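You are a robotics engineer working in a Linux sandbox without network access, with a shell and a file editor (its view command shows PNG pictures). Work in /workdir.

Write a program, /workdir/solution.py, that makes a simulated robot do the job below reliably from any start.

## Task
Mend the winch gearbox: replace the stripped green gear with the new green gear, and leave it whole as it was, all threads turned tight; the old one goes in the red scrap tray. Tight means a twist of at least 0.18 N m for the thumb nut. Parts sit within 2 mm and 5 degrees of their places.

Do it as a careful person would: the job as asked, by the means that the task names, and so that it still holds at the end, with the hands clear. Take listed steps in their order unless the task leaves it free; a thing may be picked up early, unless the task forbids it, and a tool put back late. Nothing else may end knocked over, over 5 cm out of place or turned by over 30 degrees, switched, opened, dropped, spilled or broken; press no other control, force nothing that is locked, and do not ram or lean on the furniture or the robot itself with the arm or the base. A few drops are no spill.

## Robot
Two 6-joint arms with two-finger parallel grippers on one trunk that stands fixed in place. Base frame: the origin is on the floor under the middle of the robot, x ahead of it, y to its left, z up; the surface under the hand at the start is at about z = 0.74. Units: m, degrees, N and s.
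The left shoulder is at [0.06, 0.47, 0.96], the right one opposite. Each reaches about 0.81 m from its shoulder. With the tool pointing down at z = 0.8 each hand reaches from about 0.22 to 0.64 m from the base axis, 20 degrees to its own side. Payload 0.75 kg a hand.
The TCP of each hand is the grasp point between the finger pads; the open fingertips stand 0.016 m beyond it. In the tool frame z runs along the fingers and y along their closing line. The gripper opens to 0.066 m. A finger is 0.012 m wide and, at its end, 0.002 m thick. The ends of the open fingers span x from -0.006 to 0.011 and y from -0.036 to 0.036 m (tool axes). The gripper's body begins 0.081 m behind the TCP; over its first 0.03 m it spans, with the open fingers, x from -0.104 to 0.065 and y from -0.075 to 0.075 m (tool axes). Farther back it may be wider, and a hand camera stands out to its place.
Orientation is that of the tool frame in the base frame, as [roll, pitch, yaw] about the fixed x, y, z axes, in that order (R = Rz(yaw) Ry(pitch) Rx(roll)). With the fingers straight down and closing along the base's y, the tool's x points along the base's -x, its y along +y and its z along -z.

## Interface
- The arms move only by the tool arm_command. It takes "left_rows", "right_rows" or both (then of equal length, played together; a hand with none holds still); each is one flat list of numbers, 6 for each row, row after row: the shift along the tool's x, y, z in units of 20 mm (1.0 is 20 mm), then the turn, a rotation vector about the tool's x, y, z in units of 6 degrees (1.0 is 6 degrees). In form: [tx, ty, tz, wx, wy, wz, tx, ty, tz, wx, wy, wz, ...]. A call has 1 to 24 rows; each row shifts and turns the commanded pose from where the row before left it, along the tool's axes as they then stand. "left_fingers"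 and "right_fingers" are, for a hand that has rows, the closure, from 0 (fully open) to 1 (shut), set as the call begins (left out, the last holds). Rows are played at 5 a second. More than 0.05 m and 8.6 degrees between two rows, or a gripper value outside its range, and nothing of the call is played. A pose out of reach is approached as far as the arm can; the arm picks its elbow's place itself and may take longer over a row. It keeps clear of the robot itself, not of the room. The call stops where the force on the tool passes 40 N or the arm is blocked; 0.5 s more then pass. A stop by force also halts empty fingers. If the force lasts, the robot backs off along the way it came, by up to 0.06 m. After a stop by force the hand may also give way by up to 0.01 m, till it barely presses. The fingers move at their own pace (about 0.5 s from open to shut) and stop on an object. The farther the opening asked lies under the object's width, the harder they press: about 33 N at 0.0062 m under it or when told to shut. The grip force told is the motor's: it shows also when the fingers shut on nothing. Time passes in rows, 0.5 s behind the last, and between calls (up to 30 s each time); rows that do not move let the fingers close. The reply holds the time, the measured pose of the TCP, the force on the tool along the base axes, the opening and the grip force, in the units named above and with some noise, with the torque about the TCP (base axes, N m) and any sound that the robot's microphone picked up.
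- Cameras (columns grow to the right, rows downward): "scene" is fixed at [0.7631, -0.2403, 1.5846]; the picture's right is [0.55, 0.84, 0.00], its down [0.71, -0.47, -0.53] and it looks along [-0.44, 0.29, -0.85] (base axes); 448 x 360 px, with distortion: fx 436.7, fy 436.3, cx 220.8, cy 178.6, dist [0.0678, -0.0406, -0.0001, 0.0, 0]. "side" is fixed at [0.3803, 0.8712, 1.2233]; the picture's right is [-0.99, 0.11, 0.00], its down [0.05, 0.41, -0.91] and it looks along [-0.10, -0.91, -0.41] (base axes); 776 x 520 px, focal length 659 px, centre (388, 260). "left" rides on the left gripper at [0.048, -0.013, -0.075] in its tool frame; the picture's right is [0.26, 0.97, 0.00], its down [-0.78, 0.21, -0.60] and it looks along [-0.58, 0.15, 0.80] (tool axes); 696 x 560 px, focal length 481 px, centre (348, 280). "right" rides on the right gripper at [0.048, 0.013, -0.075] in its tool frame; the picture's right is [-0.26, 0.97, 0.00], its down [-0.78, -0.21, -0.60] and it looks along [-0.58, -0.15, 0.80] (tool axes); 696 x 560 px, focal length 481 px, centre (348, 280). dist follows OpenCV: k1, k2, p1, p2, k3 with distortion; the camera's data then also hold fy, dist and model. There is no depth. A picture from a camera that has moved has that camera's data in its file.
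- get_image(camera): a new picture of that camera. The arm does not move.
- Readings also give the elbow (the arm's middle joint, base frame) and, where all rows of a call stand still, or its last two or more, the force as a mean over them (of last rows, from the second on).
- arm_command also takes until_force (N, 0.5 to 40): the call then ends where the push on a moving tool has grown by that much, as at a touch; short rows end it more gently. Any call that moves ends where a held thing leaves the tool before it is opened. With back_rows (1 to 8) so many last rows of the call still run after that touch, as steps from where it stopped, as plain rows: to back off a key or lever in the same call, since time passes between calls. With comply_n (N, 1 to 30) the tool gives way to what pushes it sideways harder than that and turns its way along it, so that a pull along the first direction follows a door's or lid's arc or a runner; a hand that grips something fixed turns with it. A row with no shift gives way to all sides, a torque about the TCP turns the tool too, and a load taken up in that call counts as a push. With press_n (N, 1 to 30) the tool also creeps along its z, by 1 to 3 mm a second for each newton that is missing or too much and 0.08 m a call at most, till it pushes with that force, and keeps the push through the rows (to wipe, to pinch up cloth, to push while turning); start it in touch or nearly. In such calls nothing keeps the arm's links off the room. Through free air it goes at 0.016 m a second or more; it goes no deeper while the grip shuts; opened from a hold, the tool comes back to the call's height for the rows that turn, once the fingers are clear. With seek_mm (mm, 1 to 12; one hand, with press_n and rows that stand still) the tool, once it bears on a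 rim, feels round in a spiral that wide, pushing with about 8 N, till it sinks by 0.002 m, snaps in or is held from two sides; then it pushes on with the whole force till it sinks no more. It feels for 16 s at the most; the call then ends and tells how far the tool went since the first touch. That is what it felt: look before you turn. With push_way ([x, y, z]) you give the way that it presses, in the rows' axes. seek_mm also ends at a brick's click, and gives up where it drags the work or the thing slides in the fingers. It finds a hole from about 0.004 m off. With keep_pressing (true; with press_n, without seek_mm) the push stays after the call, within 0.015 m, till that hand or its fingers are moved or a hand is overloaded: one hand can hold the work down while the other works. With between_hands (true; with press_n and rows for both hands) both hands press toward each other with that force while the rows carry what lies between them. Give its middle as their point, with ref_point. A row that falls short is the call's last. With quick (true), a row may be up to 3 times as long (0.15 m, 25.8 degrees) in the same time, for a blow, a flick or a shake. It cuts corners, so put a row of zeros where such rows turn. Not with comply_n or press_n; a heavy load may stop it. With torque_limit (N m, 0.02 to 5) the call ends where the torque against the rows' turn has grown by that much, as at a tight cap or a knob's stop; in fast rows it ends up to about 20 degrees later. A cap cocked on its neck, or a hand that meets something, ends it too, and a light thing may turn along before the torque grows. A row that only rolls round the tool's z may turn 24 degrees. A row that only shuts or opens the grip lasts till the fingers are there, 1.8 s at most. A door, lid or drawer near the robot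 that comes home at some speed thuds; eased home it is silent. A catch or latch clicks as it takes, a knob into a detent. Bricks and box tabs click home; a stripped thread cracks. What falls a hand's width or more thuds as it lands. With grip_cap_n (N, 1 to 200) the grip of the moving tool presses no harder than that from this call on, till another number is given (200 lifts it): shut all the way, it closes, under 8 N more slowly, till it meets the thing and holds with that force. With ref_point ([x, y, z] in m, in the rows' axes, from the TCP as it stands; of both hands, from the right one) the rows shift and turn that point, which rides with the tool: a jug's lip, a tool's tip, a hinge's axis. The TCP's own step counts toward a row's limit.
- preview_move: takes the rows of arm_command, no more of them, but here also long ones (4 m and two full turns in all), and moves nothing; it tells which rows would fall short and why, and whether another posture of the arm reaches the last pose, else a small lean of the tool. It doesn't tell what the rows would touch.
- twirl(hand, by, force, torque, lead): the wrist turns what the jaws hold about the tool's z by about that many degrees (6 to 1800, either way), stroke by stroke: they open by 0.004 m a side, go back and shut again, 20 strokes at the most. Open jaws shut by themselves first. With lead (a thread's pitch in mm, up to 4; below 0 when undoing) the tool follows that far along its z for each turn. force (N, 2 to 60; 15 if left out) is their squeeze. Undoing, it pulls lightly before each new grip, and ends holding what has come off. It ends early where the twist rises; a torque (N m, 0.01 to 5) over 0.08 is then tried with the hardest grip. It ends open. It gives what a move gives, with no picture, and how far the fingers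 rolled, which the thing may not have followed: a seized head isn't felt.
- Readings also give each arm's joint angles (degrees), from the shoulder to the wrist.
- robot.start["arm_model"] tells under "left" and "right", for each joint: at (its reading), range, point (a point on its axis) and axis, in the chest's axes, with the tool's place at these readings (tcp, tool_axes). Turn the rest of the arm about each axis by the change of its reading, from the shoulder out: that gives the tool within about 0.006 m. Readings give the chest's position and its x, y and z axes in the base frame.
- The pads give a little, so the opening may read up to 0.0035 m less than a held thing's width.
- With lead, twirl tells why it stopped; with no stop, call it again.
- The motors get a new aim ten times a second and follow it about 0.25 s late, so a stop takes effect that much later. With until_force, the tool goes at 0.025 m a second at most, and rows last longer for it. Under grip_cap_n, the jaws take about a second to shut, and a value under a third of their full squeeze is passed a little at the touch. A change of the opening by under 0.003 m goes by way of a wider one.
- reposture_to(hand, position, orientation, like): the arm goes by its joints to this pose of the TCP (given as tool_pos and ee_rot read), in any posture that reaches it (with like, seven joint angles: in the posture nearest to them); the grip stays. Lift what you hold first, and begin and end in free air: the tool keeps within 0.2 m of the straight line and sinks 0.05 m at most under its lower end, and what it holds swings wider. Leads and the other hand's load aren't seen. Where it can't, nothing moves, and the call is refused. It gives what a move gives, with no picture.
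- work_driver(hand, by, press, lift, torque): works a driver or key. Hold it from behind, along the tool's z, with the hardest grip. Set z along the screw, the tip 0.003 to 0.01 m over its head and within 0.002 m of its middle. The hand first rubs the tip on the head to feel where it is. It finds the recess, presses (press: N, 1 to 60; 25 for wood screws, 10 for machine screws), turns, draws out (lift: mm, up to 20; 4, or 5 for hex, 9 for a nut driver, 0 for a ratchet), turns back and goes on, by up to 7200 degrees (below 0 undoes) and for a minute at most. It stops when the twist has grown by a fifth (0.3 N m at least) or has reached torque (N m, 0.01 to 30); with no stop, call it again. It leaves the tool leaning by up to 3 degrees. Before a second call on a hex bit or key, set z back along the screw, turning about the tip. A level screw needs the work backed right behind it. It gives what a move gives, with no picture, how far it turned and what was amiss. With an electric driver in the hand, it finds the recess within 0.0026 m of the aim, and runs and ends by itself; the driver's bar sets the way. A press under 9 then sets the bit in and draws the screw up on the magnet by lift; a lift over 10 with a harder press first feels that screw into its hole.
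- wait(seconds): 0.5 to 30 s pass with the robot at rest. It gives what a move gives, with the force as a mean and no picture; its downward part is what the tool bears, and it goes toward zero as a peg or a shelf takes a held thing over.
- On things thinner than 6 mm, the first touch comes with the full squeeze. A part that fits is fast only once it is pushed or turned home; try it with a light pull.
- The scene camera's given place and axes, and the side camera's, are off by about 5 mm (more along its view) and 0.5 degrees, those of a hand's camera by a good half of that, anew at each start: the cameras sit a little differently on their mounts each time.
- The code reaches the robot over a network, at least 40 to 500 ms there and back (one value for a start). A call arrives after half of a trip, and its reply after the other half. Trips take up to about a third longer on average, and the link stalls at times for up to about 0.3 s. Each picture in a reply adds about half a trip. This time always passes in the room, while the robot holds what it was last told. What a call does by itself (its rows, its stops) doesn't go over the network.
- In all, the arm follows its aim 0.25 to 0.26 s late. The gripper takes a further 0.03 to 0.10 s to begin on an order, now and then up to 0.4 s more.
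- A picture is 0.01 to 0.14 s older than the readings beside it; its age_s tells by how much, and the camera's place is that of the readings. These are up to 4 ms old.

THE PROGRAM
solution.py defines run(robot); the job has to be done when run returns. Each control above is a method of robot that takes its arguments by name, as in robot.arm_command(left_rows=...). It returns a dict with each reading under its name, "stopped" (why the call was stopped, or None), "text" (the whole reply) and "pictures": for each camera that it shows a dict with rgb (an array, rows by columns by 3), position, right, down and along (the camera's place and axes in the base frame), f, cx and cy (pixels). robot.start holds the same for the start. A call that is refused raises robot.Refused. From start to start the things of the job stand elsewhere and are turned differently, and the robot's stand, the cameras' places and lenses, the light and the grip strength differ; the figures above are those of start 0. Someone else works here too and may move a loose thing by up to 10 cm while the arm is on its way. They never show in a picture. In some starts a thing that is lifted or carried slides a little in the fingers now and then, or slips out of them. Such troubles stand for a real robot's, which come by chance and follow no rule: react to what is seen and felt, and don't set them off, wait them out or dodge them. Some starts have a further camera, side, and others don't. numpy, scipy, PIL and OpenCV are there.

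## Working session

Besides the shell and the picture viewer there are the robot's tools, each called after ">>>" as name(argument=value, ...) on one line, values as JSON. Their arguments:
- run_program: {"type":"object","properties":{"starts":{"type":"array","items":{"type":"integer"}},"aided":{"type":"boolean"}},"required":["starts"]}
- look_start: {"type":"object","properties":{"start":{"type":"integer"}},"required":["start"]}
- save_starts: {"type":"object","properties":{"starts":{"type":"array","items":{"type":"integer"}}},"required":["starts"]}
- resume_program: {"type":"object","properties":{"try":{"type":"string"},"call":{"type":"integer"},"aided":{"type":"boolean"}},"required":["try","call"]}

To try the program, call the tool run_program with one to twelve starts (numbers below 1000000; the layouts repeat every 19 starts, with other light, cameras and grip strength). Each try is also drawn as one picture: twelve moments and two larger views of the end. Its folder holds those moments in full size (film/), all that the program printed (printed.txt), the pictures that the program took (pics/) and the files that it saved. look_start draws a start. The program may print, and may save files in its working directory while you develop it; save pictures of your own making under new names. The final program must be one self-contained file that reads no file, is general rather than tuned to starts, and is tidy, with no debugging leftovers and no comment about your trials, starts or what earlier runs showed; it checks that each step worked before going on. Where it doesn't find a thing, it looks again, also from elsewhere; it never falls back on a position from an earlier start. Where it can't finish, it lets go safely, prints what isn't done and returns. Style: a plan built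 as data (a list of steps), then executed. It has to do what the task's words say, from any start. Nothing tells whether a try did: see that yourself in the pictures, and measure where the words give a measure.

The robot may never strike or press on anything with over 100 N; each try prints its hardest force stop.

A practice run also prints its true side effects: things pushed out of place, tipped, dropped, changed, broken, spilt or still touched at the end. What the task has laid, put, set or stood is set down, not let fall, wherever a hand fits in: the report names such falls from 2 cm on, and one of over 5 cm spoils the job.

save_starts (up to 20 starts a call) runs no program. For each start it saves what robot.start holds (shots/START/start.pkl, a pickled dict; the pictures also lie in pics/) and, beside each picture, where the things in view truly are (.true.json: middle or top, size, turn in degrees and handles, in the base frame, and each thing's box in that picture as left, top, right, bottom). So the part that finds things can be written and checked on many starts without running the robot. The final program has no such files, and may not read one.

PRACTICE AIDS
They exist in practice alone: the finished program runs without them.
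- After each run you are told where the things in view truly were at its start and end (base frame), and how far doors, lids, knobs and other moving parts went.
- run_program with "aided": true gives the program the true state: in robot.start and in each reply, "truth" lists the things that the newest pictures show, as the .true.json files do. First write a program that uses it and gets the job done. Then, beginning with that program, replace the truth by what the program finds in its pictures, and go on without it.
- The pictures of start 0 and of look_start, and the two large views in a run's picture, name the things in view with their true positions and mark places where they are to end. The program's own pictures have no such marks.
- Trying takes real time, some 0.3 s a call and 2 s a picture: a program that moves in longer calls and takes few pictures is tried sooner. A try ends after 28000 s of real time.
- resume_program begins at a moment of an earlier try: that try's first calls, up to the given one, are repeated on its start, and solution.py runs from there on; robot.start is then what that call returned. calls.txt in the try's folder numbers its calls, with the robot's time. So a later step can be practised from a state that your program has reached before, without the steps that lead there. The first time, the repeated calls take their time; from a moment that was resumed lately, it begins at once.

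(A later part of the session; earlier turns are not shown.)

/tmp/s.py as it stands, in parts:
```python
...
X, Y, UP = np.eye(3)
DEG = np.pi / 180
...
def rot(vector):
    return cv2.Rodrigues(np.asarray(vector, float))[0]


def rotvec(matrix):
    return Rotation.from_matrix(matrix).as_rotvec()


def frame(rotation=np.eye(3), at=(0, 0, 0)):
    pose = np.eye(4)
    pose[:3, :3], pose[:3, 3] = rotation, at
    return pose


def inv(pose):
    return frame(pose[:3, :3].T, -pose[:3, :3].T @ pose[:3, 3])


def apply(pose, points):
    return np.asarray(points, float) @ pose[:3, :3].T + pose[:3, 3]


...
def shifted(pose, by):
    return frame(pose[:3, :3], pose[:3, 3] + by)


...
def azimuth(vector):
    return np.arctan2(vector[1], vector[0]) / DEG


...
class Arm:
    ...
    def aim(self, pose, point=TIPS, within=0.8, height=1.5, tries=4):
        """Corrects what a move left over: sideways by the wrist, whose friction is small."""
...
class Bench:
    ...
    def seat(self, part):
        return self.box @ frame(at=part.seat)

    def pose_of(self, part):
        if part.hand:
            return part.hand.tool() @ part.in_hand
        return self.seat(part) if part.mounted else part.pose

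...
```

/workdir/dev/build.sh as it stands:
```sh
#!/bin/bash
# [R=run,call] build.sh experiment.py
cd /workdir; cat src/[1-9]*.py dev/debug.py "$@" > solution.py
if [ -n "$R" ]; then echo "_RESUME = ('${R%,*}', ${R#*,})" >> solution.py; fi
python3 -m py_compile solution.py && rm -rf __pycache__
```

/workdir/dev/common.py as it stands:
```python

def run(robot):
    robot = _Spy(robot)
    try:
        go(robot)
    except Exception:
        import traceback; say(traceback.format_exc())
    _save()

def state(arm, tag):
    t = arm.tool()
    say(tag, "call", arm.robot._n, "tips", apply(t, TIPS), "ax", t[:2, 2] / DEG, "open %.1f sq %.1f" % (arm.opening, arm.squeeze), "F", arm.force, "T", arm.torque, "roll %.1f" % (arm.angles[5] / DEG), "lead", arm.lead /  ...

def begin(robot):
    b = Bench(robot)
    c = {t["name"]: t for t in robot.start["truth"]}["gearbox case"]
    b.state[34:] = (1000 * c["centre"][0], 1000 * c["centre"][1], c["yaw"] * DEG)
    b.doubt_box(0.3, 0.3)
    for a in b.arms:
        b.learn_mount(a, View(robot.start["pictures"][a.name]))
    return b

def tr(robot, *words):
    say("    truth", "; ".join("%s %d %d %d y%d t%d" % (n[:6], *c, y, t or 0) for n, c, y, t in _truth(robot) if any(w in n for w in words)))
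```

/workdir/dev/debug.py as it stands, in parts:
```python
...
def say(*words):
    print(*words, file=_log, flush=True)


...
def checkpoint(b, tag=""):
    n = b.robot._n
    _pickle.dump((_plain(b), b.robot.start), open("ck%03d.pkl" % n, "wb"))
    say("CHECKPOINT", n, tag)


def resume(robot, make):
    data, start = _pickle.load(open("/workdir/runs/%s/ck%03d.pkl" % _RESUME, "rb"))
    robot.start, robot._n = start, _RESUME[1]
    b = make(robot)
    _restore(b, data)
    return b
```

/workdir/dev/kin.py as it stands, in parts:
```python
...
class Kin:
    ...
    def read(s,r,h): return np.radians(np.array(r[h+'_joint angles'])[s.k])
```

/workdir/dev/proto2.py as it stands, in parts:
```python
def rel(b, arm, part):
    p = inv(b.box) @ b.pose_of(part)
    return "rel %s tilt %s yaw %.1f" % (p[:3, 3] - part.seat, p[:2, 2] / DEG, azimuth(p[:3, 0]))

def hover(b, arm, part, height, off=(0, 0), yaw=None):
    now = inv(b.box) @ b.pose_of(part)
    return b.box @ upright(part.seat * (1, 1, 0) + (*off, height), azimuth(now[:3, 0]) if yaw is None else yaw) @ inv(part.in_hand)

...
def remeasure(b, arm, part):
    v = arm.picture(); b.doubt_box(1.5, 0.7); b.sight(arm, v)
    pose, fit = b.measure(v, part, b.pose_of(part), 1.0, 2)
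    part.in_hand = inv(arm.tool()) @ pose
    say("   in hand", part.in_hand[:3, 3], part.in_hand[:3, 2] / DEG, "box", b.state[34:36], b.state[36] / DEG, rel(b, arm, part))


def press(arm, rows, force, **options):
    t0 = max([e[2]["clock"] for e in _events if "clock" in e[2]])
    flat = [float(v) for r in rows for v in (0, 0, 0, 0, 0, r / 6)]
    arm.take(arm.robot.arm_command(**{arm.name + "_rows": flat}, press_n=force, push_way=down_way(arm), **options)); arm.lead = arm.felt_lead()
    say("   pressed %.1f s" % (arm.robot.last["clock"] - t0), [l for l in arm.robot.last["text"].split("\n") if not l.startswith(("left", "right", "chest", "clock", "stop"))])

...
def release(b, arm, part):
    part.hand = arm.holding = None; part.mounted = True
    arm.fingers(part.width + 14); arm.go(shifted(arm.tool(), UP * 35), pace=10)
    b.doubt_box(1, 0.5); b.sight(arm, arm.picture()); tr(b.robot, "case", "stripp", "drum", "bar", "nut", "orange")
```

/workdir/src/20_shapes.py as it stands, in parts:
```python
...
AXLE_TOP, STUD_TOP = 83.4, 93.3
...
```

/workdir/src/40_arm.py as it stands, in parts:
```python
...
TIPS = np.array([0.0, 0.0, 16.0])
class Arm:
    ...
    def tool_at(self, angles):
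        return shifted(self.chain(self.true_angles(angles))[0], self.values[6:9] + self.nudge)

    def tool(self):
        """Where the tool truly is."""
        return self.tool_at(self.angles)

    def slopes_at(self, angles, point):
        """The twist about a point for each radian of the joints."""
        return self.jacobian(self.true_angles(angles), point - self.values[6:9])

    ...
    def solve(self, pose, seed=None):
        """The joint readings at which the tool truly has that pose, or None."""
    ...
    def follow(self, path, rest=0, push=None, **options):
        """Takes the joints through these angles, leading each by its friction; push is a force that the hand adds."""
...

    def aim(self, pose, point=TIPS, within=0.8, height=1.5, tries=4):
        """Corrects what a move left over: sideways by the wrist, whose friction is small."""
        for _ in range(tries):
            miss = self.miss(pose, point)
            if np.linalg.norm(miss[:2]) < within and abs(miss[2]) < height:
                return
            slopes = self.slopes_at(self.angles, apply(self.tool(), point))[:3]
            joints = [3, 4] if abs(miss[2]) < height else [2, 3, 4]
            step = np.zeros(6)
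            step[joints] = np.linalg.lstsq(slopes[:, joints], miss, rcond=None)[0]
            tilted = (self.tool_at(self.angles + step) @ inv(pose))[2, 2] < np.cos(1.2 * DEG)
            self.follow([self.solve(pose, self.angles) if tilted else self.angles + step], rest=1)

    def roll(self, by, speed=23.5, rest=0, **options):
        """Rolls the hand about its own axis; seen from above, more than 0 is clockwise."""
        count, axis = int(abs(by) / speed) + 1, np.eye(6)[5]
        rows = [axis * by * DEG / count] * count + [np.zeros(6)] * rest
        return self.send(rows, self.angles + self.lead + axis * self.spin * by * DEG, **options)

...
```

```bash
cd /workdir; cat runs/015_start0/log.txt | grep -v "^  call.*it sank" | cut -c1-220
```

```text
n001_sight score 0.59 n 105 [ 0.27  0.44 -0.45] [0.07 0.06 0.03]
n002_measure_stripped_gear score 0.39 n 167 [0.11 0.34 0.01] [-1.28  0.79 -0.29]
   in hand [ 0.35 -0.26 36.43] [  1.74   0.32 -57.27] box [436.72  45.69] -112.7191997982007 rel [-2.2   0.83 64.61] tilt [-1.16  0.04] yaw 6.6
hover call 198 tips [429.92  29.07 845.5 ] ax [0.86 1.96] open 12.0 sq 32.6 F [-12.8  14.6  -1.2] T [-0.05 -0.09  0.01] roll -54.4 lead [ 0.06  0.35  0.04  0.26 -0.36  0.02]
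rel [-1.12 -0.14 42.09] tilt [0.37 0.06] yaw 6.9
   pressed 8.6 s ['the left tool went since the first touch: [-0.0024, 0.0008, -0.0336]']
sought call 199 tips [429.65  27.44 808.43] ax [1.56 1.11] open 12.0 sq 33.3 F [ 11.5 -13.4   4.1] T [ 0.22  0.13 -0.02] roll -54.3 lead [ 0.01  0.35  0.79  0.07 -0.2   0.07]
rel [0.66 0.59 5.01] tilt [-0.14 -0.9 ] yaw 6.6
n003_sight score 0.52 n 131 [-0.27  0.53  0.58] [ 0.01 -0.16 -0.01]
n004_measure_stripped_gear score 0.42 n 161 [ 0.07 -0.01  0.33] [-0.4  -0.17 -0.08]
   in hand [ 0.27 -0.09 36.1 ] [  2.09   0.05 -57.26] box [436.87  45.18] -112.64624162062341 rel [0.35 0.41 5.57] tilt [-0.44 -1.24] yaw 6.5
    truth gearbo 436 46 786 y-113 t0; orange 443 62 795 y-113 t0; blue d 417 -288 752 y-170 t0; stripp 431 28 806 y-105 t1
   pressed 4.8 s []
wiggled call 201 tips [429.3   25.97 802.  ] ax [1.66 0.7 ] open 12.3 sq 33.7 F [-6.8  6.5  6.9] T [-0.06  0.17  0.04] roll -53.8 lead [-0.19  1.6   0.57 -0.26 -0.05 -0.17]
rel [ 1.93  0.73 -1.09] tilt [-0.79 -1.49] yaw 6.9
n005_sight score 0.44 n 132 [0.61 0.76 0.73] [0.06 0.09 0.15]
n006_measure_stripped_gear score 0.44 n 161 [0.23 0.87 0.07] [ 0.76 -0.03 -3.28]
   in hand [ 1.37 -0.16 36.05] [  1.42   0.25 -57.28] box [436.39  44.37] -112.60700347610538 rel [-0.08  0.7  -0.81] tilt [-0.15 -1.21] yaw 3.6
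    truth gearbo 436 46 786 y-113 t0; orange 443 63 795 y-115 t0; blue d 417 -288 752 y-170 t0; stripp 431 28 800 y-109 t1
n007_sight score 0.42 n 567 [-0.22 -0.3   0.06] [-0.09 -0.17  0.37]
    truth gearbo 436 46 786 y-113 t0; orange 443 63 795 y-115 t0; blue d 417 -288 752 y-170 t0; bridge 370 286 755 y-90 t2; thumb  370 197 747 y95 t1; thumb  518 -89 747 y84 t0; stripp 431 28 800 y-109 t0
n008_measure_drum_gear score 0.49 n 294 [ 0.53 -0.82 -1.52] [ 0.07  1.4  -0.36]
shut call 216 tips [ 415.52 -288.2   751.23] ax [ 0.19 -0.48] open 26.7 sq 32.8 F [-1.9 -1.3  4.7] T [-0.02  0.14 -0.08] roll 19.7 lead [-0.07  0.4  -0.06  0.07  0.06 -0.45]
n009_sight score 0.52 n 153 [-0.21 -0.71  0.44] [ 0.18 -0.03 -0.28]
n010_measure_drum_gear score 0.51 n 167 [-0.87 -0.06  0.99] [ 0.92 -0.45  0.25]
   in hand [-1.46  0.59 27.75] [ -0.45  -0.63 -57.29] box [436.97  45.73] -112.65551494547319 rel [ 1.08 -0.54 54.18] tilt [ 0.65 -0.18] yaw 6.8
hover call 224 tips [416.4   -6.33 838.5 ] ax [ 0.61 -0.37] open 26.7 sq 32.3 F [-3.8 -5.  -0.4] T [ 0.17 -0.22  0.01] roll -21.1 lead [ 0.03 -0.13  0.12  0.23  0.12  0.05]
rel [ 0.65  0.4  34.74] tilt [-0.65 -0.16] yaw 7.4
   pressed 6.1 s ['the right tool went since the first touch: [-0.0004, -0.0003, -0.0245]']
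sought call 225 tips [415.74  -5.9  808.47] ax [ 0.23 -0.59] open 26.7 sq 32.9 F [-3.9 -5.7 -0.4] T [ 0.16 -0.17  0.08] roll -21.8 lead [ 0.02  0.16 -0.07  0.08  0.19  0.32]
rel [ 0.58 -0.45  4.7 ] tilt [-1.02  0.1 ] yaw 8.1
n011_sight score 0.41 n 289 [ 0.11  1.12 -0.1 ] [-0.18 -0.29 -0.02]
n012_measure_drum_gear score 0.53 n 168 [-0.16 -0.27  0.71] [ 2.86 -0.74  0.38]
   in hand [-1.8   0.66 27.03] [  2.5   -0.53 -57.24] box [436.77  44.87] -112.67439755861086 rel [-0.69 -0.73  5.37] tilt [1.91 0.5 ] yaw 8.5
    truth gearbo 436 46 786 y-113 t0; orange 443 63 796 y-115 t0; blue d 415 -4 810 y-103 t1; stripp 432 28 800 y-108 t0
   pressed 4.5 s []
wiggled call 227 tips [416.33  -5.26 803.17] ax [ 0.58 -0.15] open 26.7 sq 32.8 F [ 6.7 10.2  9.3] T [-0.23  0.17  0.06] roll -22.1 lead [-0.16  1.6   1.25  0.01 -0.23  0.32]
rel [-1.53 -0.4   0.14] tilt [2.45 0.38] yaw 8.8
n013_sight score 0.43 n 283 [ 0.02 -0.47 -0.08] [-0.09  0.02 -0.01]
n014_measure_drum_gear score 0.50 n 162 [-0.23 -0.21  0.33] [0.57 0.25 1.2 ]
   in hand [-1.65  0.92 26.69] [  2.99  -0.95 -57.21] box [436.75  45.35] -112.67237439624935 rel [-0.85 -0.43  0.42] tilt [2.85 0.88] yaw 10.0
    truth gearbo 436 46 786 y-113 t0; orange 443 63 795 y-113 t0; blue d 415 -4 805 y-102 t1; stripp 432 28 800 y-111 t0
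n015_sight score 0.43 n 1037 [ 0.38 -0.09  0.21] [0.21 0.35 0.19]
    truth gearbo 436 46 786 y-113 t0; orange 443 63 795 y-113 t0; blue d 415 -4 804 y-102 t0; bridge 370 286 755 y-90 t2; thumb  370 197 747 y95 t1; thumb  518 -89 747 y84 t0; stripp 432 28 800 y-111 t0
n016_measure_bridge_bar score 0.73 n 159 [ 0.53 -0.63 10.12] [-1.25  0.02 -0.41]
shut call 242 tips [371.61 284.37 752.  ] ax [-0.74  0.15] open 19.2 sq 33.4 F [-4.2  2.6 -0.2] T [-0.16 -0.28  0.  ] roll -59.6 lead [-0.04  0.19 -0.04 -0.53  0.43 -0.09]
n017_sight score 0.57 n 156 [-0.28 -0.01 -0.51] [ 0.1  -0.04  0.01]
n018_measure_bridge_bar score 0.68 n 100 [ 0.07  0.27 -0.05] [0.38 0.65 0.07]
   in hand [ 1.82  0.03 17.94] [  1.3    0.04 -57.28] box [436.88  45.25] -112.87449124754639 rel [-2.81  0.54 37.19] tilt [0.39 1.18] yaw 0.8
CHECKPOINT 244 bar above
== trial (0, 0) 0
n019_sight score 0.53 n 172 [ 0.01 -0.04 -0.41] [ 0.1  -0.04 -0.04]
n020_measure_bridge_bar score 0.69 n 100 [-0.01  0.04  0.05] [0.25 0.55 0.03]
   in hand [ 1.85 -0.04 17.89] [  1.27   0.65 -57.28] box [436.82  45.16] -112.84712993543569 rel [-1.63 -0.08 31.09] tilt [0.44 1.5 ] yaw 0.2
hover call 249 tips [435.61  43.43 836.34] ax [0.47 1.55] open 19.2 sq 33.1 F [-6.5  7.6 -3.8] T [-0.26 -0.19  0.01] roll -62.9 lead [ 0.17 -0.6  -0.2  -0.15  0.32 -0.  ]
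rel [ 0.15 -0.5  16.5 ] tilt [0.34 0.81] yaw 0.2
   pressed 8.0 s ['the left tool went since the first touch: [-0.0026, 0.0033, -0.0152]']
sought call 250 tips [435.94  44.07 820.08] ax [1.76 0.89] open 19.2 sq 32.6 F [  9.  -10.7   3.6] T [0.32 0.2  0.04] roll -62.8 lead [-0.08  0.21  0.64  0.08 -0.3  -0.2 ]
rel [-0.55 -0.39  0.25] tilt [ 0.23 -0.64] yaw -0.1
n021_sight score 0.52 n 223 [-0.12 -0.41  0.13] [0.11 0.14 0.04]
n022_measure_bridge_bar score 0.66 n 96 [ 0.   -0.03  0.04] [0.14 0.32 0.05]
   in hand [ 1.82 -0.05 17.85] [  1.26   1.   -57.27] box [437.04  45.48] -112.90916294941327 rel [-0.12 -0.47  0.39] tilt [ 0.24 -0.28] yaw 0.1
    truth gearbo 436 46 786 y-113 t0; bridge 436 46 822 y-113 t1
== trial (2, 0) 0
n023_sight score 0.55 n 155 [ 0.3   0.21 -0.27] [ 0.11 -0.01 -0.06]
n024_measure_bridge_bar score 0.72 n 107 [-0.01  0.06  0.17] [0.2  0.31 0.02]
   in hand [ 1.88 -0.1  17.68] [  1.2    1.36 -57.27] box [436.74  45.19] -112.8737883542636 rel [ 0.5  -0.12 35.84] tilt [0.53 0.88] yaw -0.0
hover call 255 tips [434.78  41.54 837.92] ax [1.91 0.92] open 19.2 sq 33.0 F [ 11.3 -13.4  -0.2] T [0.14 0.27 0.  ] roll -62.4 lead [ 0.03 -0.6   0.56 -0.3  -0.36 -0.06]
rel [ 2.2  -0.46 18.28] tilt [ 0.38 -0.05] yaw 0.2
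   pressed 12.8 s ['the left tool went since the first touch: [-0.0009, 0.0034, -0.0152]']
sought call 256 tips [435.65  43.19 819.86] ax [3.53 0.25] open 19.2 sq 32.9 F [  8.4 -10.8   4.3] T [0.42 0.16 0.06] roll -61.5 lead [-0.15  0.34  0.73  0.21 -0.34 -0.24]
rel [ 0.35 -0.26  0.22] tilt [ 0.38 -1.81] yaw 0.5
n025_sight score 0.49 n 229 [-0.08 -0.38  0.2 ] [ 0.1   0.1  -0.03]
n026_measure_bridge_bar score 0.73 n 91 [ 0.01 -0.    0.17] [-0.34  0.01 -0.47]
   in hand [ 1.87 -0.08 17.52] [  1.53   1.24 -57.26] box [436.88  45.51] -112.86825470414641 rel [ 0.74 -0.25  0.52] tilt [ 0.06 -1.94] yaw 0.1
    truth gearbo 436 46 786 y-113 t0; bridge 436 45 822 y-113 t2
== trial (0, 2) 0
n027_sight score 0.54 n 145 [-0.17  0.07 -0.36] [ 0.01 -0.07  0.11]
n028_measure_bridge_bar score 0.69 n 107 [0.02 0.03 0.04] [ 0.14 -0.08  0.12]
   in hand [ 1.91 -0.07 17.48] [  1.37   1.22 -57.27] box [436.97  45.4 ] -112.96845384970604 rel [ 0.29  1.06 42.33] tilt [ 0.29 -0.27] yaw 0.2
hover call 261 tips [438.2   42.91 836.87] ax [2.33 0.88] open 19.2 sq 32.8 F [ 3.8 -3.9  1.1] T [ 0.19  0.26 -0.01] roll -62.9 lead [-0.06  0.21  0.69 -0.11 -0.36  0.1 ]
rel [-0.15  2.08 17.44] tilt [ 0.35 -0.59] yaw -0.4
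   pressed 4.6 s ['the left tool went since the first touch: [-0.0011, 0.0004, -0.0069]']
sought call 262 tips [438.05  42.53 827.79] ax [2.95 0.46] open 19.2 sq 33.4 F [ 4.8 -5.8  2.7] T [-0.01 -0.18 -0.03] roll -63.3 lead [-0.07  0.37  0.56  0.2   0.1   0.14]
rel [0.27 2.13 8.36] tilt [ 0.22 -1.31] yaw -1.0
n029_sight score 0.49 n 203 [-0.17 -0.05 -0.29] [ 0.13 -0.06 -0.06]
n030_measure_bridge_bar score 0.71 n 96 [ 0.08  0.18 -0.02] [ 3.21 -1.98  0.2 ]
   in hand [ 2.37 -0.03 17.5 ] [ -2.37   0.69 -57.24] box [437.07  45.33] -112.92494604811557 rel [-0.21  2.06  8.25] tilt [ 3.95 -1.87] yaw -0.9
    truth gearbo 436 46 786 y-113 t0; bridge 438 45 830 y-113 t5
== trial (0, 0) 1.2
n031_sight score 0.51 n 140 [ 0.14  0.01 -0.15] [ 0.01 -0.16 -0.04]
n032_measure_bridge_bar score 0.68 n 107 [-0.01 -0.06  0.07] [0.58 0.26 0.11]
   in hand [ 2.34 -0.06 17.43] [ -2.81   1.14 -57.22] box [436.78  45.25] -112.91334966956819 rel [-0.18 -0.25 37.26] tilt [0.87 0.66] yaw 0.7
hover call 268 tips [435.92  43.25 837.45] ax [ 0.26 -2.77] open 19.2 sq 33.2 F [-2.7  2.9 -0.9] T [-0.22 -0.28  0.02] roll -63.6 lead [-0.04  0.25  0.5   0.1   0.28  0.05]
rel [-0.09 -0.1  17.92] tilt [ 0.33 -0.11] yaw 1.2
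   pressed 5.4 s ['the left tool went since the first touch: [0.0, -0.0001, -0.0069]']
sought call 269 tips [436.36  42.7  819.73] ax [-0.09 -2.72] open 19.2 sq 32.7 F [ 10.5 -11.8   5.9] T [ 0.32  0.24 -0.1 ] roll -64.7 lead [-0.13  0.62  0.98  0.1  -0.32  0.32]
rel [0.24 0.54 0.2 ] tilt [0.26 0.2 ] yaw 0.3
n033_sight score 0.47 n 219 [-0.24 -0.19 -0.02] [ 0.14  0.   -0.01]
n034_measure_bridge_bar score 0.69 n 98 [-0.02 -0.04  0.06] [-0.07  0.06 -0.12]
   in hand [ 2.28 -0.06 17.37] [ -2.73   1.17 -57.22] box [437.01  45.35] -112.8996329465512 rel [0.49 0.36 0.25] tilt [0.18 0.23] yaw 0.2
    truth gearbo 436 46 786 y-113 t0; bridge 436 45 822 y-112 t0
== trial (-1.5, -1.5) -1
n035_sight score 0.53 n 143 [ 0.32  0.07 -0.09] [ 0.03 -0.16  0.06]
n036_measure_bridge_bar score 0.67 n 107 [ 0.01  0.01 -0.08] [0.03 0.08 0.05]
   in hand [ 2.3  -0.06 17.44] [ -2.72   1.26 -57.22] box [436.58  45.23] -112.96694948196283 rel [-0.68 -0.62 41.52] tilt [ 0.29 -0.22] yaw -1.3
hover call 277 tips [436.9   44.24 837.96] ax [ 1.39 -3.56] open 19.2 sq 33.3 F [ 6.  -5.8  0.3] T [ 0.18  0.28 -0.04] roll -66.5 lead [-0.04 -0.02  0.18  0.21  0.02  0.1 ]
rel [-1.44  0.74 18.41] tilt [ 0.01 -1.47] yaw -1.7
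   pressed 4.6 s ['the left tool went since the first touch: [-0.0005, 0.0003, -0.0063]']
sought call 278 tips [437.91  41.66 827.83] ax [ 2.07 -4.32] open 19.2 sq 33.5 F [ 5.3 -6.8  3.6] T [ 0.23 -0.07 -0.03] roll -66.6 lead [-0.17  0.42  0.64  0.31 -0.09  0.16]
rel [0.55 2.71 8.26] tilt [-0.43 -2.4 ] yaw -1.8
n037_sight score 0.49 n 198 [-0.6  -0.08 -0.12] [ 0.08 -0.2   0.  ]
n038_measure_bridge_bar score 0.71 n 97 [ 0.   -0.05 -0.19] [ 4.13 -1.82  0.6 ]
   in hand [ 2.58 -0.06 17.61] [ -7.23   1.32 -56.82] box [437.    45.23] -112.9737288769826 rel [0.46 2.32 8.05] tilt [ 4.11 -2.44] yaw -1.2
    truth gearbo 436 46 786 y-113 t0; bridge 438 44 830 y-114 t5
== trial (0, 0) 0
n039_sight score 0.51 n 133 [ 0.19  0.02 -0.08] [-0.01 -0.17 -0.08]
n040_measure_bridge_bar score 0.68 n 100 [0.02 0.07 0.12] [0.32 0.15 0.03]
   in hand [ 2.66 -0.08 17.47] [ -7.46   1.58 -56.79] box [436.68  45.18] -112.92092241477823 rel [ 1.05  0.14 38.42] tilt [0.79 0.09] yaw -0.6
hover call 286 tips [436.2   43.9  835.94] ax [-0.69 -7.42] open 19.2 sq 32.9 F [-6.1  6.1 -0.3] T [ 0.13  0.06 -0.04] roll -68.6 lead [-0.05  0.18  0.28  0.42 -0.41  0.13]
rel [-1.09  0.07 16.14] tilt [ 0.38 -0.75] yaw -0.5
   pressed 6.0 s ['the left tool went since the first touch: [0.0003, -0.0001, -0.0064]']
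sought call 287 tips [438.01  41.17 827.77] ax [-0.18 -8.23] open 19.2 sq 32.9 F [ 5.7 -5.5  3.7] T [ 0.06 -0.11  0.  ] roll -69.5 lead [0.03 0.51 0.71 0.17 0.03 0.07]
rel [0.73 2.86 7.96] tilt [-0.16 -1.62] yaw -1.1
n041_sight score 0.48 n 177 [-0.56 -0.26  0.02] [ 0.09 -0.22  0.01]
n042_measure_bridge_bar score 0.67 n 96 [ 0.01  0.04 -0.05] [ 3.61 -2.11 -0.2 ]
   in hand [ 2.99 -0.06 17.47] [-11.55   1.11 -56.11] box [437.07  45.37] -112.94912308007456 rel [0.75 2.58 7.92] tilt [ 3.98 -2.16] yaw -1.3
    truth gearbo 436 46 786 y-113 t0; bridge 438 44 830 y-114 t5
n043_sight score 0.33 n 509 [ 0.41 -0.41  0.42] [0.2  0.07 0.01]
    truth gearbo 436 46 786 y-113 t0; orange 443 62 795 y-113 t0; blue d 415 -4 804 y-102 t0; bridge 438 44 830 y-114 t6; thumb  371 197 747 y96 t0; thumb  518 -89 747 y84 t0; stripp 432 28 800 y-111 t0
CHECKPOINT 291 bar on
```

```bash
cd /workdir && cat > dev/x6.py <<'EOF'

def go(robot):
    b = resume(robot, Bench); P = b.parts; L, R = b.arms; yaw = b.state[36] / DEG
    bar = P["bridge bar"]; arm = L
    for off, turn in (((0, 2), -0.5), ((-1.5, -1.5), -1), ((0, 2), 1), ((0, -2.5), 0), ((3, 0), 1), ((0, 0), -2), ((0, 0), 0)):
        say("== trial", off, turn)
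        arm.go(hover(b, arm, bar, STUD_TOP + 25, off, turn), pace=5); remeasure(b, arm, bar)
        goal = hover(b, arm, bar, STUD_TOP + 2, off, turn); arm.go(goal, pace=5); arm.aim(goal, bar.in_hand[:3, 3]); say(rel(b, arm, bar))
        press(arm, [0, 0], 4, seek_mm=4); state(arm, "sought"); say(rel(b, arm, bar))
        for amp in (2, 3.5, 5):
            if (b.pose_of(bar) - b.seat(bar))[2, 3] < 1.5: break
            way = np.sign(azimuth((inv(b.box) @ b.pose_of(bar))[:3, 0]))
            for rows in ([way * amp / 4] * 4 + [0], [-way * amp / 4] * 8 + [0], [way * amp / 4] * 4):
                press(arm, rows, 4); state(arm, "wiggled %s" % amp); say(rel(b, arm, bar))
                if (b.pose_of(bar) - b.seat(bar))[2, 3] < 1.5: break
        remeasure(b, arm, bar); tr(robot, "case", "bar")
    release(b, arm, bar); checkpoint(b, "bar on")
EOF
R=015_start0,244 dev/build.sh dev/common.py dev/proto.py dev/proto2.py dev/x6.py
```

```text
(no output)
```

>>> resume_program(try="015_start0", call=244, aided=true)

```text
start 0: the program ran to its end; ended at 683 s after 86 calls; force stops 0; side effects: none; picture: runs/016_start0/film.png
truly, at the start (base frame, m): gearbox case middle [0.437, 0.046, 0.786], turned -113.0 degrees; orange gear middle [0.444, 0.063, 0.795], turned -113.0 degrees; green gear middle [0.413, 0.346, 0.764], turned -134.0 degrees; blue drum gear middle [0.416, -0.004, 0.804], turned -113.0 degrees; bridge bar middle [0.437, 0.046, 0.822], turned -113.0 degrees; thumb nut middle [0.475, 0.138, 0.832], turned -113.0 degrees; thumb nut middle [0.398, -0.046, 0.832], turned -113.0 degrees; stripped green gear middle [0.432, 0.028, 0.8], turned -113.0 degrees; winch scrap top [0.438, -0.162, 0.744], turned -102.0 degrees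; red scrap tray middle [0.438, -0.162, 0.755], turned -102.0 degrees; peg board middle [0.446, 0.295, 0.752], turned -75.0 degrees; model wheel middle [0.644, -0.05, 0.755], turned -58.0 degrees; nine-hole beam middle [0.61, -0.21, 0.745], turned -28.0 degrees; wheels tray middle [0.67, -0.05, 0.76], turned -90.0 degrees; thirty-six-tooth gear middle [0.63, 0.111, 0.747], turned -78.0 degrees; twenty-four-tooth gear middle [0.63, 0.17, 0.747], turned -50.0 degrees
truly, at the end (base frame, m): gearbox case middle [0.436, 0.046, 0.786], turned -113.0 degrees; orange gear middle [0.443, 0.062, 0.795], turned -111.0 degrees; green gear middle [0.413, 0.347, 0.763], turned -134.0 degrees; blue drum gear middle [0.415, -0.005, 0.804], turned -100.0 degrees; bridge bar middle [0.436, 0.046, 0.822], turned -113.0 degrees; thumb nut middle [0.37, 0.198, 0.746], turned 96.0 degrees; thumb nut middle [0.518, -0.089, 0.747], turned 84.0 degrees; stripped green gear middle [0.432, 0.028, 0.8], turned -113.0 degrees; winch scrap top [0.438, -0.162, 0.744], turned -102.0 degrees; thirty-six-tooth gear middle [0.63, 0.111, 0.747], turned -78.0 degrees; twenty-four-tooth gear middle [0.63, 0.17, 0.747], turned -50.0 degrees; model wheel middle [0.644, -0.05, 0.755], turned -58.0 degrees; red scrap tray middle [0.438, -0.162, 0.755], turned -102.0 degrees; gears tray middle [0.66, 0.17, 0.76], turned -90.0 degrees; wheels tray middle [0.67, -0.05, 0.76], turned -90.0 degrees; peg board middle [0.448, 0.294, 0.752], turned -75.0 degrees
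truly, parts that move: top drawer slides from 0 (shut) to 380 (open) mm: 0 at the start, 0 to 0 on the way, 0 at the end
```

```bash
cd /workdir; cat runs/016_start0/log.txt | grep -v "^  call.*it sank" | grep -v "^n0" | cut -c1-200
```

```text
== trial (0, 2) -0.5
   in hand [ 2.47 -0.08 18.04] [  1.16   0.82 -57.28] box [436.42  44.34] -112.86216665813375 rel [-3.53  3.11 34.12] tilt [0.42 1.14] yaw -0.5
rel [-0.55  2.5  17.55] tilt [-0.03  0.46] yaw -0.1
   pressed 6.0 s ['the left tool went since the first touch: [-0.0023, 0.0015, -0.0151]']
sought call 252 tips [436.41  42.61 820.49] ax [ 1.58 -0.08] open 19.2 sq 33.3 F [ 8.7 -9.5  4.3] T [ 0.17  0.02 -0.04] roll -63.0 lead [ 0.    0.47  0.79  0.16 -0.11  0.16]
rel [-0.89  0.62  0.48] tilt [-0.62 -0.67] yaw -0.2
   in hand [ 2.45 -0.02 18.06] [  0.5    0.66 -57.29] box [436.34  44.21] -112.823485129728 rel [-0.97  0.73  0.91] tilt [ 0.03 -0.83] yaw -0.0
    truth gearbo 436 46 786 y-113 t0; bridge 436 45 822 y-113 t1
== trial (-1.5, -1.5) -1
   in hand [ 2.5  -0.12 17.95] [  0.28   1.55 -57.27] box [437.02  46.08] -112.95499000511006 rel [ 0.56 -1.71 38.72] tilt [0.29 0.7 ] yaw -1.1
rel [-1.03 -1.63 16.71] tilt [ 0.03 -0.13] yaw -1.3
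   pressed 4.0 s ['the left tool went since the first touch: [-0.0002, -0.0008, -0.0061]']
sought call 259 tips [438.28  41.58 828.39] ax [ 3.12 -1.31] open 19.2 sq 32.7 F [ 6.2 -7.3  3.7] T [ 0.12 -0.03  0.03] roll -64.8 lead [-0.05  0.43  0.67  0.14 -0.05 -0.13]
rel [1.15 2.98 8.44] tilt [-0.23 -1.82] yaw -1.8
   pressed 1.7 s []
wiggled 2 call 260 tips [438.07  41.41 828.31] ax [ 3.25 -1.48] open 19.2 sq 32.8 F [-8.7  9.2  2.3] T [-0.22 -0.18 -0.22] roll -64.4 lead [-0.14  0.95  0.05  0.05  0.22  1.01]
rel [1.4  2.84 8.35] tilt [-0.35 -2.02] yaw -1.4
   pressed 2.5 s []
wiggled 2 call 261 tips [438.32  41.04 828.38] ax [ 3.24 -1.6 ] open 19.2 sq 32.8 F [-9.3 11.1  4.1] T [0.05 0.28 0.29] roll -65.3 lead [ 0.21  1.18  0.01 -0.35 -0.18 -1.35]
rel [1.64 3.25 8.42] tilt [-0.44 -2.05] yaw -2.3
   pressed 1.5 s []
wiggled 2 call 262 tips [438.73  40.82 828.44] ax [ 3.31 -1.66] open 19.2 sq 33.0 F [-2.3  3.2  9.4] T [ 0.41  0.22 -0.06] roll -65.5 lead [ 0.07  1.85  0.84  0.18 -0.36  0.26]
rel [1.69 3.72 8.48] tilt [-0.46 -2.14] yaw -2.5
   pressed 2.0 s []
wiggled 3.5 call 263 tips [438.52  40.6  828.36] ax [ 3.33 -1.65] open 19.2 sq 33.0 F [-2.3  3.7  7.1] T [ 0.12  0.18 -0.44] roll -64.0 lead [-0.    1.48  0.65  0.07 -0.17  1.95]
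rel [1.98 3.55 8.4 ] tilt [-0.48 -2.16] yaw -1.0
   pressed 2.5 s []
wiggled 3.5 call 264 tips [438.73  40.43 828.36] ax [ 3.43 -1.66] open 19.2 sq 33.2 F [-7.   6.2  7.9] T [0.26 0.3  0.36] roll -66.1 lead [-0.08  1.73  0.54 -0.19 -0.31 -1.65]
rel [2.04 3.91 8.4 ] tilt [-0.4  -2.24] yaw -3.2
   pressed 1.6 s []
wiggled 3.5 call 265 tips [439.    40.34 828.3 ] ax [ 3.45 -1.8 ] open 19.2 sq 33.3 F [ 8.1 -8.5  7.9] T [ 0.43  0.26 -0.18] roll -65.9 lead [-0.    1.06  1.06  0.2  -0.4   0.79]
rel [2.02 4.19 8.34] tilt [-0.52 -2.32] yaw -2.9
   pressed 1.7 s []
wiggled 5 call 266 tips [437.26  40.72 828.07] ax [ 3.2  -1.54] open 19.2 sq 32.7 F [-5.1  7.3  6.6] T [ 0.14  0.19 -0.46] roll -62.9 lead [ 0.05  1.51  0.46  0.08 -0.19  2.04]
rel [2.35 2.3  8.1 ] tilt [-0.46 -2.  ] yaw -0.0
   pressed 2.5 s []
wiggled 5 call 267 tips [438.53  40.12 828.03] ax [ 3.45 -1.75] open 19.2 sq 33.3 F [-7.4  6.8  6.3] T [0.28 0.27 0.43] roll -66.8 lead [-0.04  1.43  0.33 -0.16 -0.31 -1.96]
rel [2.41 3.88 8.07] tilt [-0.45 -2.29] yaw -3.9
   pressed 1.6 s []
wiggled 5 call 268 tips [438.53  39.95 827.9 ] ax [ 3.46 -1.79] open 19.2 sq 33.0 F [-10.   10.3   3. ] T [-0.1  -0.29 -0.22] roll -65.9 lead [-0.19  1.13  0.08  0.29  0.21  1.04]
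rel [2.57 3.91 7.94] tilt [-0.52 -2.32] yaw -3.0
   in hand [ 3.82 -0.1  17.7 ] [ -4.05   1.92 -57.12] box [437.26  45.87] -112.98939781432061 rel [1.07 3.66 8.08] tilt [ 3.84 -2.14] yaw -2.3
    truth gearbo 436 46 786 y-113 t0; bridge 439 44 830 y-115 t5
== trial (0, 2) 1
   in hand [ 3.89 -0.1  17.56] [ -4.43   1.83 -57.1 ] box [437.21  45.76] -112.91808730474494 rel [-0.25  0.24 35.7 ] tilt [0.72 0.03] yaw 0.9
rel [-1.21 -0.18 14.69] tilt [ 0.24 -0.28] yaw 0.7
   pressed 3.3 s ['the left tool went since the first touch: [0.0002, -0.0002, -0.0064]']
sought call 277 tips [438.28  40.66 827.92] ax [ 0.86 -5.49] open 19.2 sq 33.2 F [ 6.1 -6.   3.7] T [ 0.24 -0.04  0.01] roll -65.0 lead [ 0.06  0.43  0.63  0.28 -0.11 -0.05]
rel [0.54 2.88 8.04] tilt [-0.34 -1.01] yaw 1.5
   pressed 1.8 s []
wiggled 2 call 278 tips [438.51  40.5  827.76] ax [ 0.77 -5.73] open 19.2 sq 32.6 F [-0.9  1.   7.4] T [-0.01  0.2   0.3 ] roll -65.2 lead [ 0.12  1.47  0.79 -0.33 -0.08 -1.44]
rel [0.61 3.16 7.86] tilt [-0.59 -1.03] yaw 1.4
   pressed 2.5 s []
wiggled 2 call 279 tips [440.97  39.79 827.92] ax [ 1.3  -6.03] open 19.2 sq 33.0 F [ 3.  -1.5  8.7] T [ 0.48  0.22 -0.05] roll -63.6 lead [ 0.21  1.46  0.93  0.27 -0.4   0.07]
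rel [0.31 5.61 8.01] tilt [-0.72 -1.51] yaw 3.1
   pressed 1.5 s []
wiggled 2 call 280 tips [441.    39.83 827.93] ax [ 1.37 -6.12] open 19.2 sq 33.3 F [ 7.7 -9.1  7.6] T [0.29 0.29 0.18] roll -63.6 lead [-0.09  1.01  1.09 -0.08 -0.31 -0.99]
rel [0.27 5.62 8.02] tilt [-0.78 -1.6 ] yaw 3.1
   pressed 1.8 s []
wiggled 3.5 call 281 tips [440.05  39.95 827.96] ax [ 1.04 -6.16] open 19.2 sq 33.1 F [-9.1  8.9  4.4] T [-0.13 -0.16  0.56] roll -65.5 lead [ 0.13  1.33  0.23 -0.17  0.21 -2.4 ]
rel [0.52 4.81 8.05] tilt [-0.88 -1.45] yaw 1.3
   pressed 2.5 s []
wiggled 3.5 call 282 tips [440.68  39.44 827.78] ax [ 1.51 -6.15] open 19.2 sq 33.2 F [ 2.6 -1.   6.7] T [ 0.37  0.19 -0.23] roll -63.2 lead [ 0.15  1.12  0.71  0.26 -0.33  0.9 ]
rel [0.75 5.46 7.87] tilt [-0.76 -1.72] yaw 3.4
   pressed 1.5 s []
wiggled 3.5 call 283 tips [440.8   39.35 827.69] ax [ 1.46 -6.07] open 19.2 sq 32.5 F [-11.7  11.7   5.9] T [-0.14 -0.23  0.28] roll -63.2 lead [ 0.03  1.76  0.32 -0.    0.23 -1.11]
rel [0.78 5.6  7.78] tilt [-0.71 -1.65] yaw 3.4
   pressed 1.7 s []
wiggled 5 call 284 tips [440.06  39.31 827.63] ax [ 1.11 -6.23] open 19.5 sq 33.3 F [-7.3  6.3  6.5] T [-0.22 -0.08  0.67] roll -66.1 lead [ 0.06  1.66  0.58 -0.38  0.22 -2.93]
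rel [1.11 5.11 7.72] tilt [-0.9  -1.59] yaw 0.7
   pressed 2.6 s []
wiggled 5 call 285 tips [441.24  38.88 827.41] ax [ 1.6 -6.2] open 19.2 sq 32.7 F [-1.2  2.4  4.2] T [-0.01 -0.19 -0.27] roll -62.2 lead [0.06 0.96 0.48 0.29 0.09 1.31]
rel [1.06 6.13 7.49] tilt [-0.81 -1.75] yaw 4.4
   pressed 1.5 s []
wiggled 5 call 286 tips [442.1   38.58 825.84] ax [ 1.72 -6.35] open 19.2 sq 32.9 F [ 2.2 -2.3  7.9] T [0.31 0.19 0.29] roll -62.9 lead [ 0.1   1.36  0.89  0.01 -0.26 -1.42]
rel [0.99 7.09 5.92] tilt [-0.88 -1.98] yaw 3.7
   in hand [ 4.47 -0.19 16.62] [ -2.54   2.15 -57.2 ] box [437.25  45.91] -112.91697573598363 rel [0.5  6.93 6.73] tilt [-2.78 -1.77] yaw 3.9
    truth gearbo 436 46 786 y-113 t0; bridge 443 43 828 y-109 t4
== trial (0, -2.5) 0
   in hand [ 4.43 -0.21 16.64] [ -2.55   2.33 -57.19] box [436.8   45.63] -112.95475188611782 rel [-0.18 -3.84 38.1 ] tilt [0.2  0.48] yaw -0.7
rel [ 0.2  -2.83 17.55] tilt [-0.08 -0.46] yaw -0.7
   pressed 7.2 s ['the left tool went since the first touch: [0.0018, -0.0005, -0.0114]']
sought call 292 tips [435.66  40.89 819.32] ax [ 1.89 -4.02] open 19.2 sq 33.1 F [ 7.8 -8.1  4.2] T [ 0.16 -0.1   0.03] roll -65.3 lead [ 0.05  0.52  0.84  0.25 -0.04 -0.1 ]
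rel [0.43 0.66 0.44] tilt [-0.4 -1. ] yaw 0.2
   in hand [ 4.49 -0.24 16.29] [ -3.07   2.22 -57.17] box [437.15  45.49] -113.01833881984683 rel [0.37 0.21 0.85] tilt [ 0.11 -1.11] yaw 0.1
    truth gearbo 436 46 786 y-113 t0; bridge 436 45 822 y-113 t3
== trial (3, 0) 1
   in hand [ 4.51 -0.28 16.33] [ -3.16   2.61 -57.15] box [436.96  45.61] -113.11207746065311 rel [ 2.78  1.53 38.84] tilt [0.25 0.06] yaw 1.2
rel [ 2.46  0.48 17.86] tilt [-0.08 -0.61] yaw 0.9
   pressed 4.1 s ['the left tool went since the first touch: [-0.0001, 0.0006, -0.012]']
sought call 299 tips [435.39  41.14 819.21] ax [ 1.29 -3.98] open 19.2 sq 33.2 F [ 8.6 -9.3  3.2] T [0.31 0.11 0.  ] roll -64.9 lead [-0.01  0.19  0.66  0.19 -0.24 -0.07]
rel [0.24 0.02 0.61] tilt [-0.01 -0.11] yaw 0.8
   in hand [ 4.62 -0.26 16.08] [ -3.43   2.38 -57.14] box [437.02  45.51] -113.01068008225077 rel [ 0.05 -0.08  0.86] tilt [ 0.26 -0.34] yaw 0.4
    truth gearbo 436 46 786 y-113 t0; bridge 436 46 822 y-112 t3
== trial (0, 0) -2
   in hand [ 4.62 -0.29 16.12] [ -3.45   2.62 -57.13] box [436.93  45.3 ] -113.0209428583246 rel [-0.76 -1.61 34.62] tilt [0.52 0.65] yaw -2.0
rel [-1.25 -1.02 16.64] tilt [0.31 0.15] yaw -2.2
   pressed 3.9 s ['the left tool went since the first touch: [0.0003, 0.0, -0.0065]']
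sought call 308 tips [437.38  40.05 826.84] ax [ 1.17 -4.06] open 19.2 sq 33.2 F [ 6.7 -6.9  2.9] T [0.36 0.11 0.01] roll -67.4 lead [ 0.04  0.17  0.48  0.24 -0.27 -0.12]
rel [0.04 2.37 8.44] tilt [ 0.27 -0.17] yaw -2.0
   pressed 1.7 s []
wiggled 2 call 309 tips [437.45  39.68 826.86] ax [ 1.33 -4.21] open 19.2 sq 33.3 F [-1.6  1.9  5.1] T [ 0.22  0.08 -0.28] roll -67.0 lead [-0.07  1.02  0.45  0.23 -0.19  1.21]
rel [0.36 2.54 8.45] tilt [ 0.17 -0.35] yaw -1.6
   pressed 2.6 s []
wiggled 2 call 310 tips [437.95  39.32 827.04] ax [ 1.5  -4.42] open 19.2 sq 33.0 F [-6.3  5.6  5.2] T [-0.2   0.    0.32] roll -67.7 lead [-0.04  1.34  0.44 -0.31  0.13 -1.42]
rel [0.5  3.2  8.63] tilt [ 0.07 -0.64] yaw -2.3
   pressed 1.5 s []
wiggled 2 call 311 tips [438.03  39.33 827.04] ax [ 1.51 -4.43] open 19.2 sq 32.9 F [ 2.9 -1.  10.2] T [ 0.16  0.45 -0.02] roll -67.7 lead [ 0.28  1.81  1.12 -0.31 -0.34 -0.11]
rel [0.46 3.27 8.63] tilt [ 0.07 -0.64] yaw -2.3
   pressed 1.7 s []
wiggled 3.5 call 312 tips [437.    39.26 826.59] ax [ 1.36 -4.4 ] open 19.2 sq 33.3 F [ 6.5 -5.3 10.3] T [ 0.4   0.3  -0.32] roll -66.1 lead [ 0.11  1.64  1.27  0.19 -0.42  1.28]
rel [0.92 2.22 8.17] tilt [-0.03 -0.39] yaw -0.7
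   pressed 2.5 s []
wiggled 3.5 call 313 tips [438.23  38.99 826.76] ax [ 1.66 -4.48] open 19.2 sq 33.6 F [-5.7  5.1  7. ] T [-0.03 -0.08  0.37] roll -68.3 lead [-0.    1.66  0.65 -0.07  0.08 -1.62]
rel [0.7  3.64 8.35] tilt [ 0.11 -0.84] yaw -2.9
   pressed 1.5 s []
wiggled 3.5 call 314 tips [438.38  38.96 826.94] ax [ 1.62 -4.53] open 19.2 sq 32.4 F [-9.  11.1  5.3] T [-0.01 -0.24 -0.08] roll -68.4 lead [0.18 1.55 0.29 0.27 0.13 0.46]
rel [0.66 3.8  8.53] tilt [ 0.05 -0.82] yaw -3.0
   pressed 1.8 s []
wiggled 5 call 315 tips [437.73  38.77 826.64] ax [ 1.57 -4.51] open 19.2 sq 33.4 F [ 3.7 -2.4  9.4] T [ 0.32  0.32 -0.51] roll -65.7 lead [ 0.03  1.59  1.06  0.16 -0.39  2.13]
rel [1.1  3.06 8.21] tilt [-0.06 -0.61] yaw -0.3
   pressed 2.5 s []
wiggled 5 call 316 tips [438.16  38.91 826.65] ax [ 1.53 -4.58] open 19.2 sq 33.1 F [-5.4  4.6  8.3] T [0.33 0.25 0.49] roll -69.1 lead [ 0.02  1.72  0.62 -0.11 -0.3  -2.32]
rel [0.79 3.66 8.23] tilt [-0.   -0.81] yaw -3.6
   pressed 1.5 s []
wiggled 5 call 317 tips [438.25  38.86 826.68] ax [ 1.65 -4.48] open 19.2 sq 32.6 F [-11.   11.8   5.6] T [-0.22 -0.14 -0.09] roll -68.5 lead [-0.02  1.69  0.31 -0.04  0.2   0.48]
rel [0.8  3.73 8.27] tilt [ 0.12 -0.84] yaw -3.1
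   in hand [ 5.14 -0.17 15.99] [ -7.48   2.23 -56.76] box [437.25  45.23] -112.95988815277683 rel [0.35 3.53 8.26] tilt [ 4.14 -1.45] yaw -2.3
    truth gearbo 436 46 786 y-113 t0; bridge 439 44 830 y-115 t5
== trial (0, 0) 0
   in hand [ 5.12 -0.15 16.02] [ -7.63   2.15 -56.75] box [436.77  45.15] -113.09854870117162 rel [ 0.29  1.32 42.86] tilt [-0.18 -0.54] yaw 0.9
rel [-0.4  -1.11 13.24] tilt [-0.28 -0.89] yaw 0.2
   pressed 18.8 s ['the left tool went since the first touch: [0.0006, 0.0006, -0.0004]']
sought call 326 tips [435.6   40.44 818.64] ax [-0.57 -8.89] open 19.2 sq 32.8 F [-11.7   7.6  10.8] T [ 0.15  0.41 -0.11] roll -68.9 lead [-0.62  2.34  0.62 -0.22 -0.33  0.14]
rel [-0.27  0.64 -0.15] tilt [-0.78 -0.81] yaw 0.8
   in hand [ 5.07 -0.16 15.66] [ -8.47   2.29 -56.62] box [437.06  45.4 ] -113.12058636463351 rel [0.09 0.42 0.29] tilt [ 0.07 -0.67] yaw 0.2
    truth gearbo 436 46 786 y-113 t0; bridge 437 46 822 y-113 t2
    truth gearbo 436 46 786 y-113 t0; orange 443 62 795 y-111 t0; blue d 415 -5 804 y-100 t0; bridge 436 46 822 y-113 t0; thumb  370 198 746 y96 t0; thumb  518 -89 747 y84 t0; stripp 432 28 800 y-113 
CHECKPOINT 330 bar on
```

```bash
cd /workdir && python3 - <<'EOF'
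p='src/40_arm.py'; s=open(p).read()
a=s.index("    def aim(self"); b=s.index("    def roll(self")
s=s[:a]+'''    def aim(self, pose, point=TIPS, within=0.8, height=1.5, turn=3.0, tries=4):
        """Corrects what a move left over: sideways and in yaw by the wrist, whose friction is small."""
        for _ in range(tries):
            miss = np.r_[self.miss(pose, point), rotvec((pose @ inv(self.tool()))[:3, :3])[2]]
            high = abs(miss[2]) > height
            if np.linalg.norm(miss[:2]) < within and not high and abs(miss[3]) < turn * DEG:
                return
            slopes = self.slopes_at(self.angles, apply(self.tool(), point))[[0, 1, 2, 5]]
            rows, joints = ([0, 1, 2, 3], [2, 3, 4, 5]) if high else ([0, 1, 3], [3, 4, 5])
            step = np.zeros(6)
            step[joints] = np.linalg.solve(slopes[rows][:, joints], miss[rows])
            tilted = (self.tool_at(self.angles + step) @ inv(pose))[2, 2] < np.cos(1.2 * DEG)
            self.follow([self.solve(pose, self.angles) if tilted else self.angles + step], rest=1)

'''+s[b:]
open(p,'w').write(s)
EOF
cat > dev/x7.py <<'EOF'

def sink(b, arm, part, by, pace=2.5, target=None):
    now = b.pose_of(part)
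    goal = now.copy() if target is None else target.copy()
    goal[2, 3] = now[2, 3] - by
    arm.go(goal @ inv(part.in_hand), pace=pace)

def go(robot):
    b = resume(robot, Bench); P = b.parts; L, R = b.arms; yaw = b.state[36] / DEG
    bar = P["bridge bar"]; arm = L
    height = lambda: (b.pose_of(bar) - b.seat(bar))[2, 3]
    for k, (off, turn) in enumerate([((0, 0), 0)] * 6 + [((0, 0), -1.3), ((0, 1), 1.3), ((0, 0), -1.8), ((0, 0), 0)]):
        say("== trial", off, turn)
        arm.go(hover(b, arm, bar, STUD_TOP + 30, off, turn), pace=8); remeasure(b, arm, bar)
        goal = hover(b, arm, bar, STUD_TOP + 4, off, turn); arm.go(goal, pace=5); say("came", rel(b, arm, bar)); n = robot._n
        arm.aim(goal, bar.in_hand[:3, 3], within=0.6, height=2.8, turn=0.15); say("aimed", robot._n - n, rel(b, arm, bar))
        sink(b, arm, bar, height() - 15.3 + 5); state(arm, "touch"); say(rel(b, arm, bar))
        if height() > 14:
            press(arm, [0, 0], 4, seek_mm=4); say("sought", rel(b, arm, bar))
        else:
            sink(b, arm, bar, height() + 3); say("sunk", rel(b, arm, bar))
        for again in range(3):
            if height() < 1.5: break
            remeasure(b, arm, bar)
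            now = inv(b.box) @ b.pose_of(bar); pitch = np.arcsin(now[2, 0])
            goal = b.box @ frame(rot(-Y * pitch), (0, 0, now[2, 3] + 4)) @ inv(bar.in_hand)
            arm.go(shifted(goal, UP * 2), pace=2.5); say("relieved", rel(b, arm, bar))
            arm.aim(goal, bar.in_hand[:3, 3], within=0.6, height=3, turn=0.15); say("aimed", rel(b, arm, bar))
            sink(b, arm, bar, height() + 3); state(arm, "sunk"); say("sunk", rel(b, arm, bar))
        remeasure(b, arm, bar); tr(robot, "case", "bar")
    release(b, arm, bar); checkpoint(b, "bar on")
EOF
R=015_start0,244 dev/build.sh dev/common.py dev/proto.py dev/proto2.py dev/x7.py
```

```text
(no output)
```

>>> resume_program(try="015_start0", call=244, aided=true)

```text
start 0: the program ran to its end; ended at 717 s after 130 calls; force stops 0; side effects: none; picture: runs/017_start0/film.png
truly, at the start (base frame, m): gearbox case middle [0.437, 0.046, 0.786], turned -113.0 degrees; orange gear middle [0.444, 0.063, 0.795], turned -113.0 degrees; green gear middle [0.413, 0.346, 0.764], turned -134.0 degrees; blue drum gear middle [0.416, -0.004, 0.804], turned -113.0 degrees; bridge bar middle [0.437, 0.046, 0.822], turned -113.0 degrees; thumb nut middle [0.475, 0.138, 0.832], turned -113.0 degrees; thumb nut middle [0.398, -0.046, 0.832], turned -113.0 degrees; stripped green gear middle [0.432, 0.028, 0.8], turned -113.0 degrees; winch scrap top [0.438, -0.162, 0.744], turned -102.0 degrees; red scrap tray middle [0.438, -0.162, 0.755], turned -102.0 degrees; peg board middle [0.446, 0.295, 0.752], turned -75.0 degrees; model wheel middle [0.644, -0.05, 0.755], turned -58.0 degrees; nine-hole beam middle [0.61, -0.21, 0.745], turned -28.0 degrees; wheels tray middle [0.67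, -0.05, 0.76], turned -90.0 degrees; thirty-six-tooth gear middle [0.63, 0.111, 0.747], turned -78.0 degrees; twenty-four-tooth gear middle [0.63, 0.17, 0.747], turned -50.0 degrees
truly, at the end (base frame, m): gearbox case middle [0.436, 0.046, 0.786], turned -113.0 degrees; orange gear middle [0.443, 0.063, 0.795], turned -111.0 degrees; green gear middle [0.413, 0.347, 0.763], turned -134.0 degrees; blue drum gear middle [0.415, -0.005, 0.804], turned -99.0 degrees; bridge bar middle [0.436, 0.046, 0.822], turned -113.0 degrees; thumb nut middle [0.37, 0.198, 0.746], turned 96.0 degrees; thumb nut middle [0.518, -0.089, 0.747], turned 84.0 degrees; stripped green gear middle [0.431, 0.028, 0.8], turned -113.0 degrees; winch scrap top [0.438, -0.162, 0.744], turned -102.0 degrees; thirty-six-tooth gear middle [0.63, 0.111, 0.747], turned -78.0 degrees; red scrap tray middle [0.438, -0.162, 0.755], turned -102.0 degrees; model wheel middle [0.644, -0.05, 0.755], turned -58.0 degrees; twenty-four-tooth gear middle [0.63, 0.17, 0.747], turned -50.0 degrees; peg board middle [0.448, 0.294, 0.752], turned -75.0 degrees; wheels tray middle [0.67, -0.05, 0.76], turned -90.0 degrees; gears tray middle [0.66, 0.17, 0.76], turned -90.0 degrees
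```

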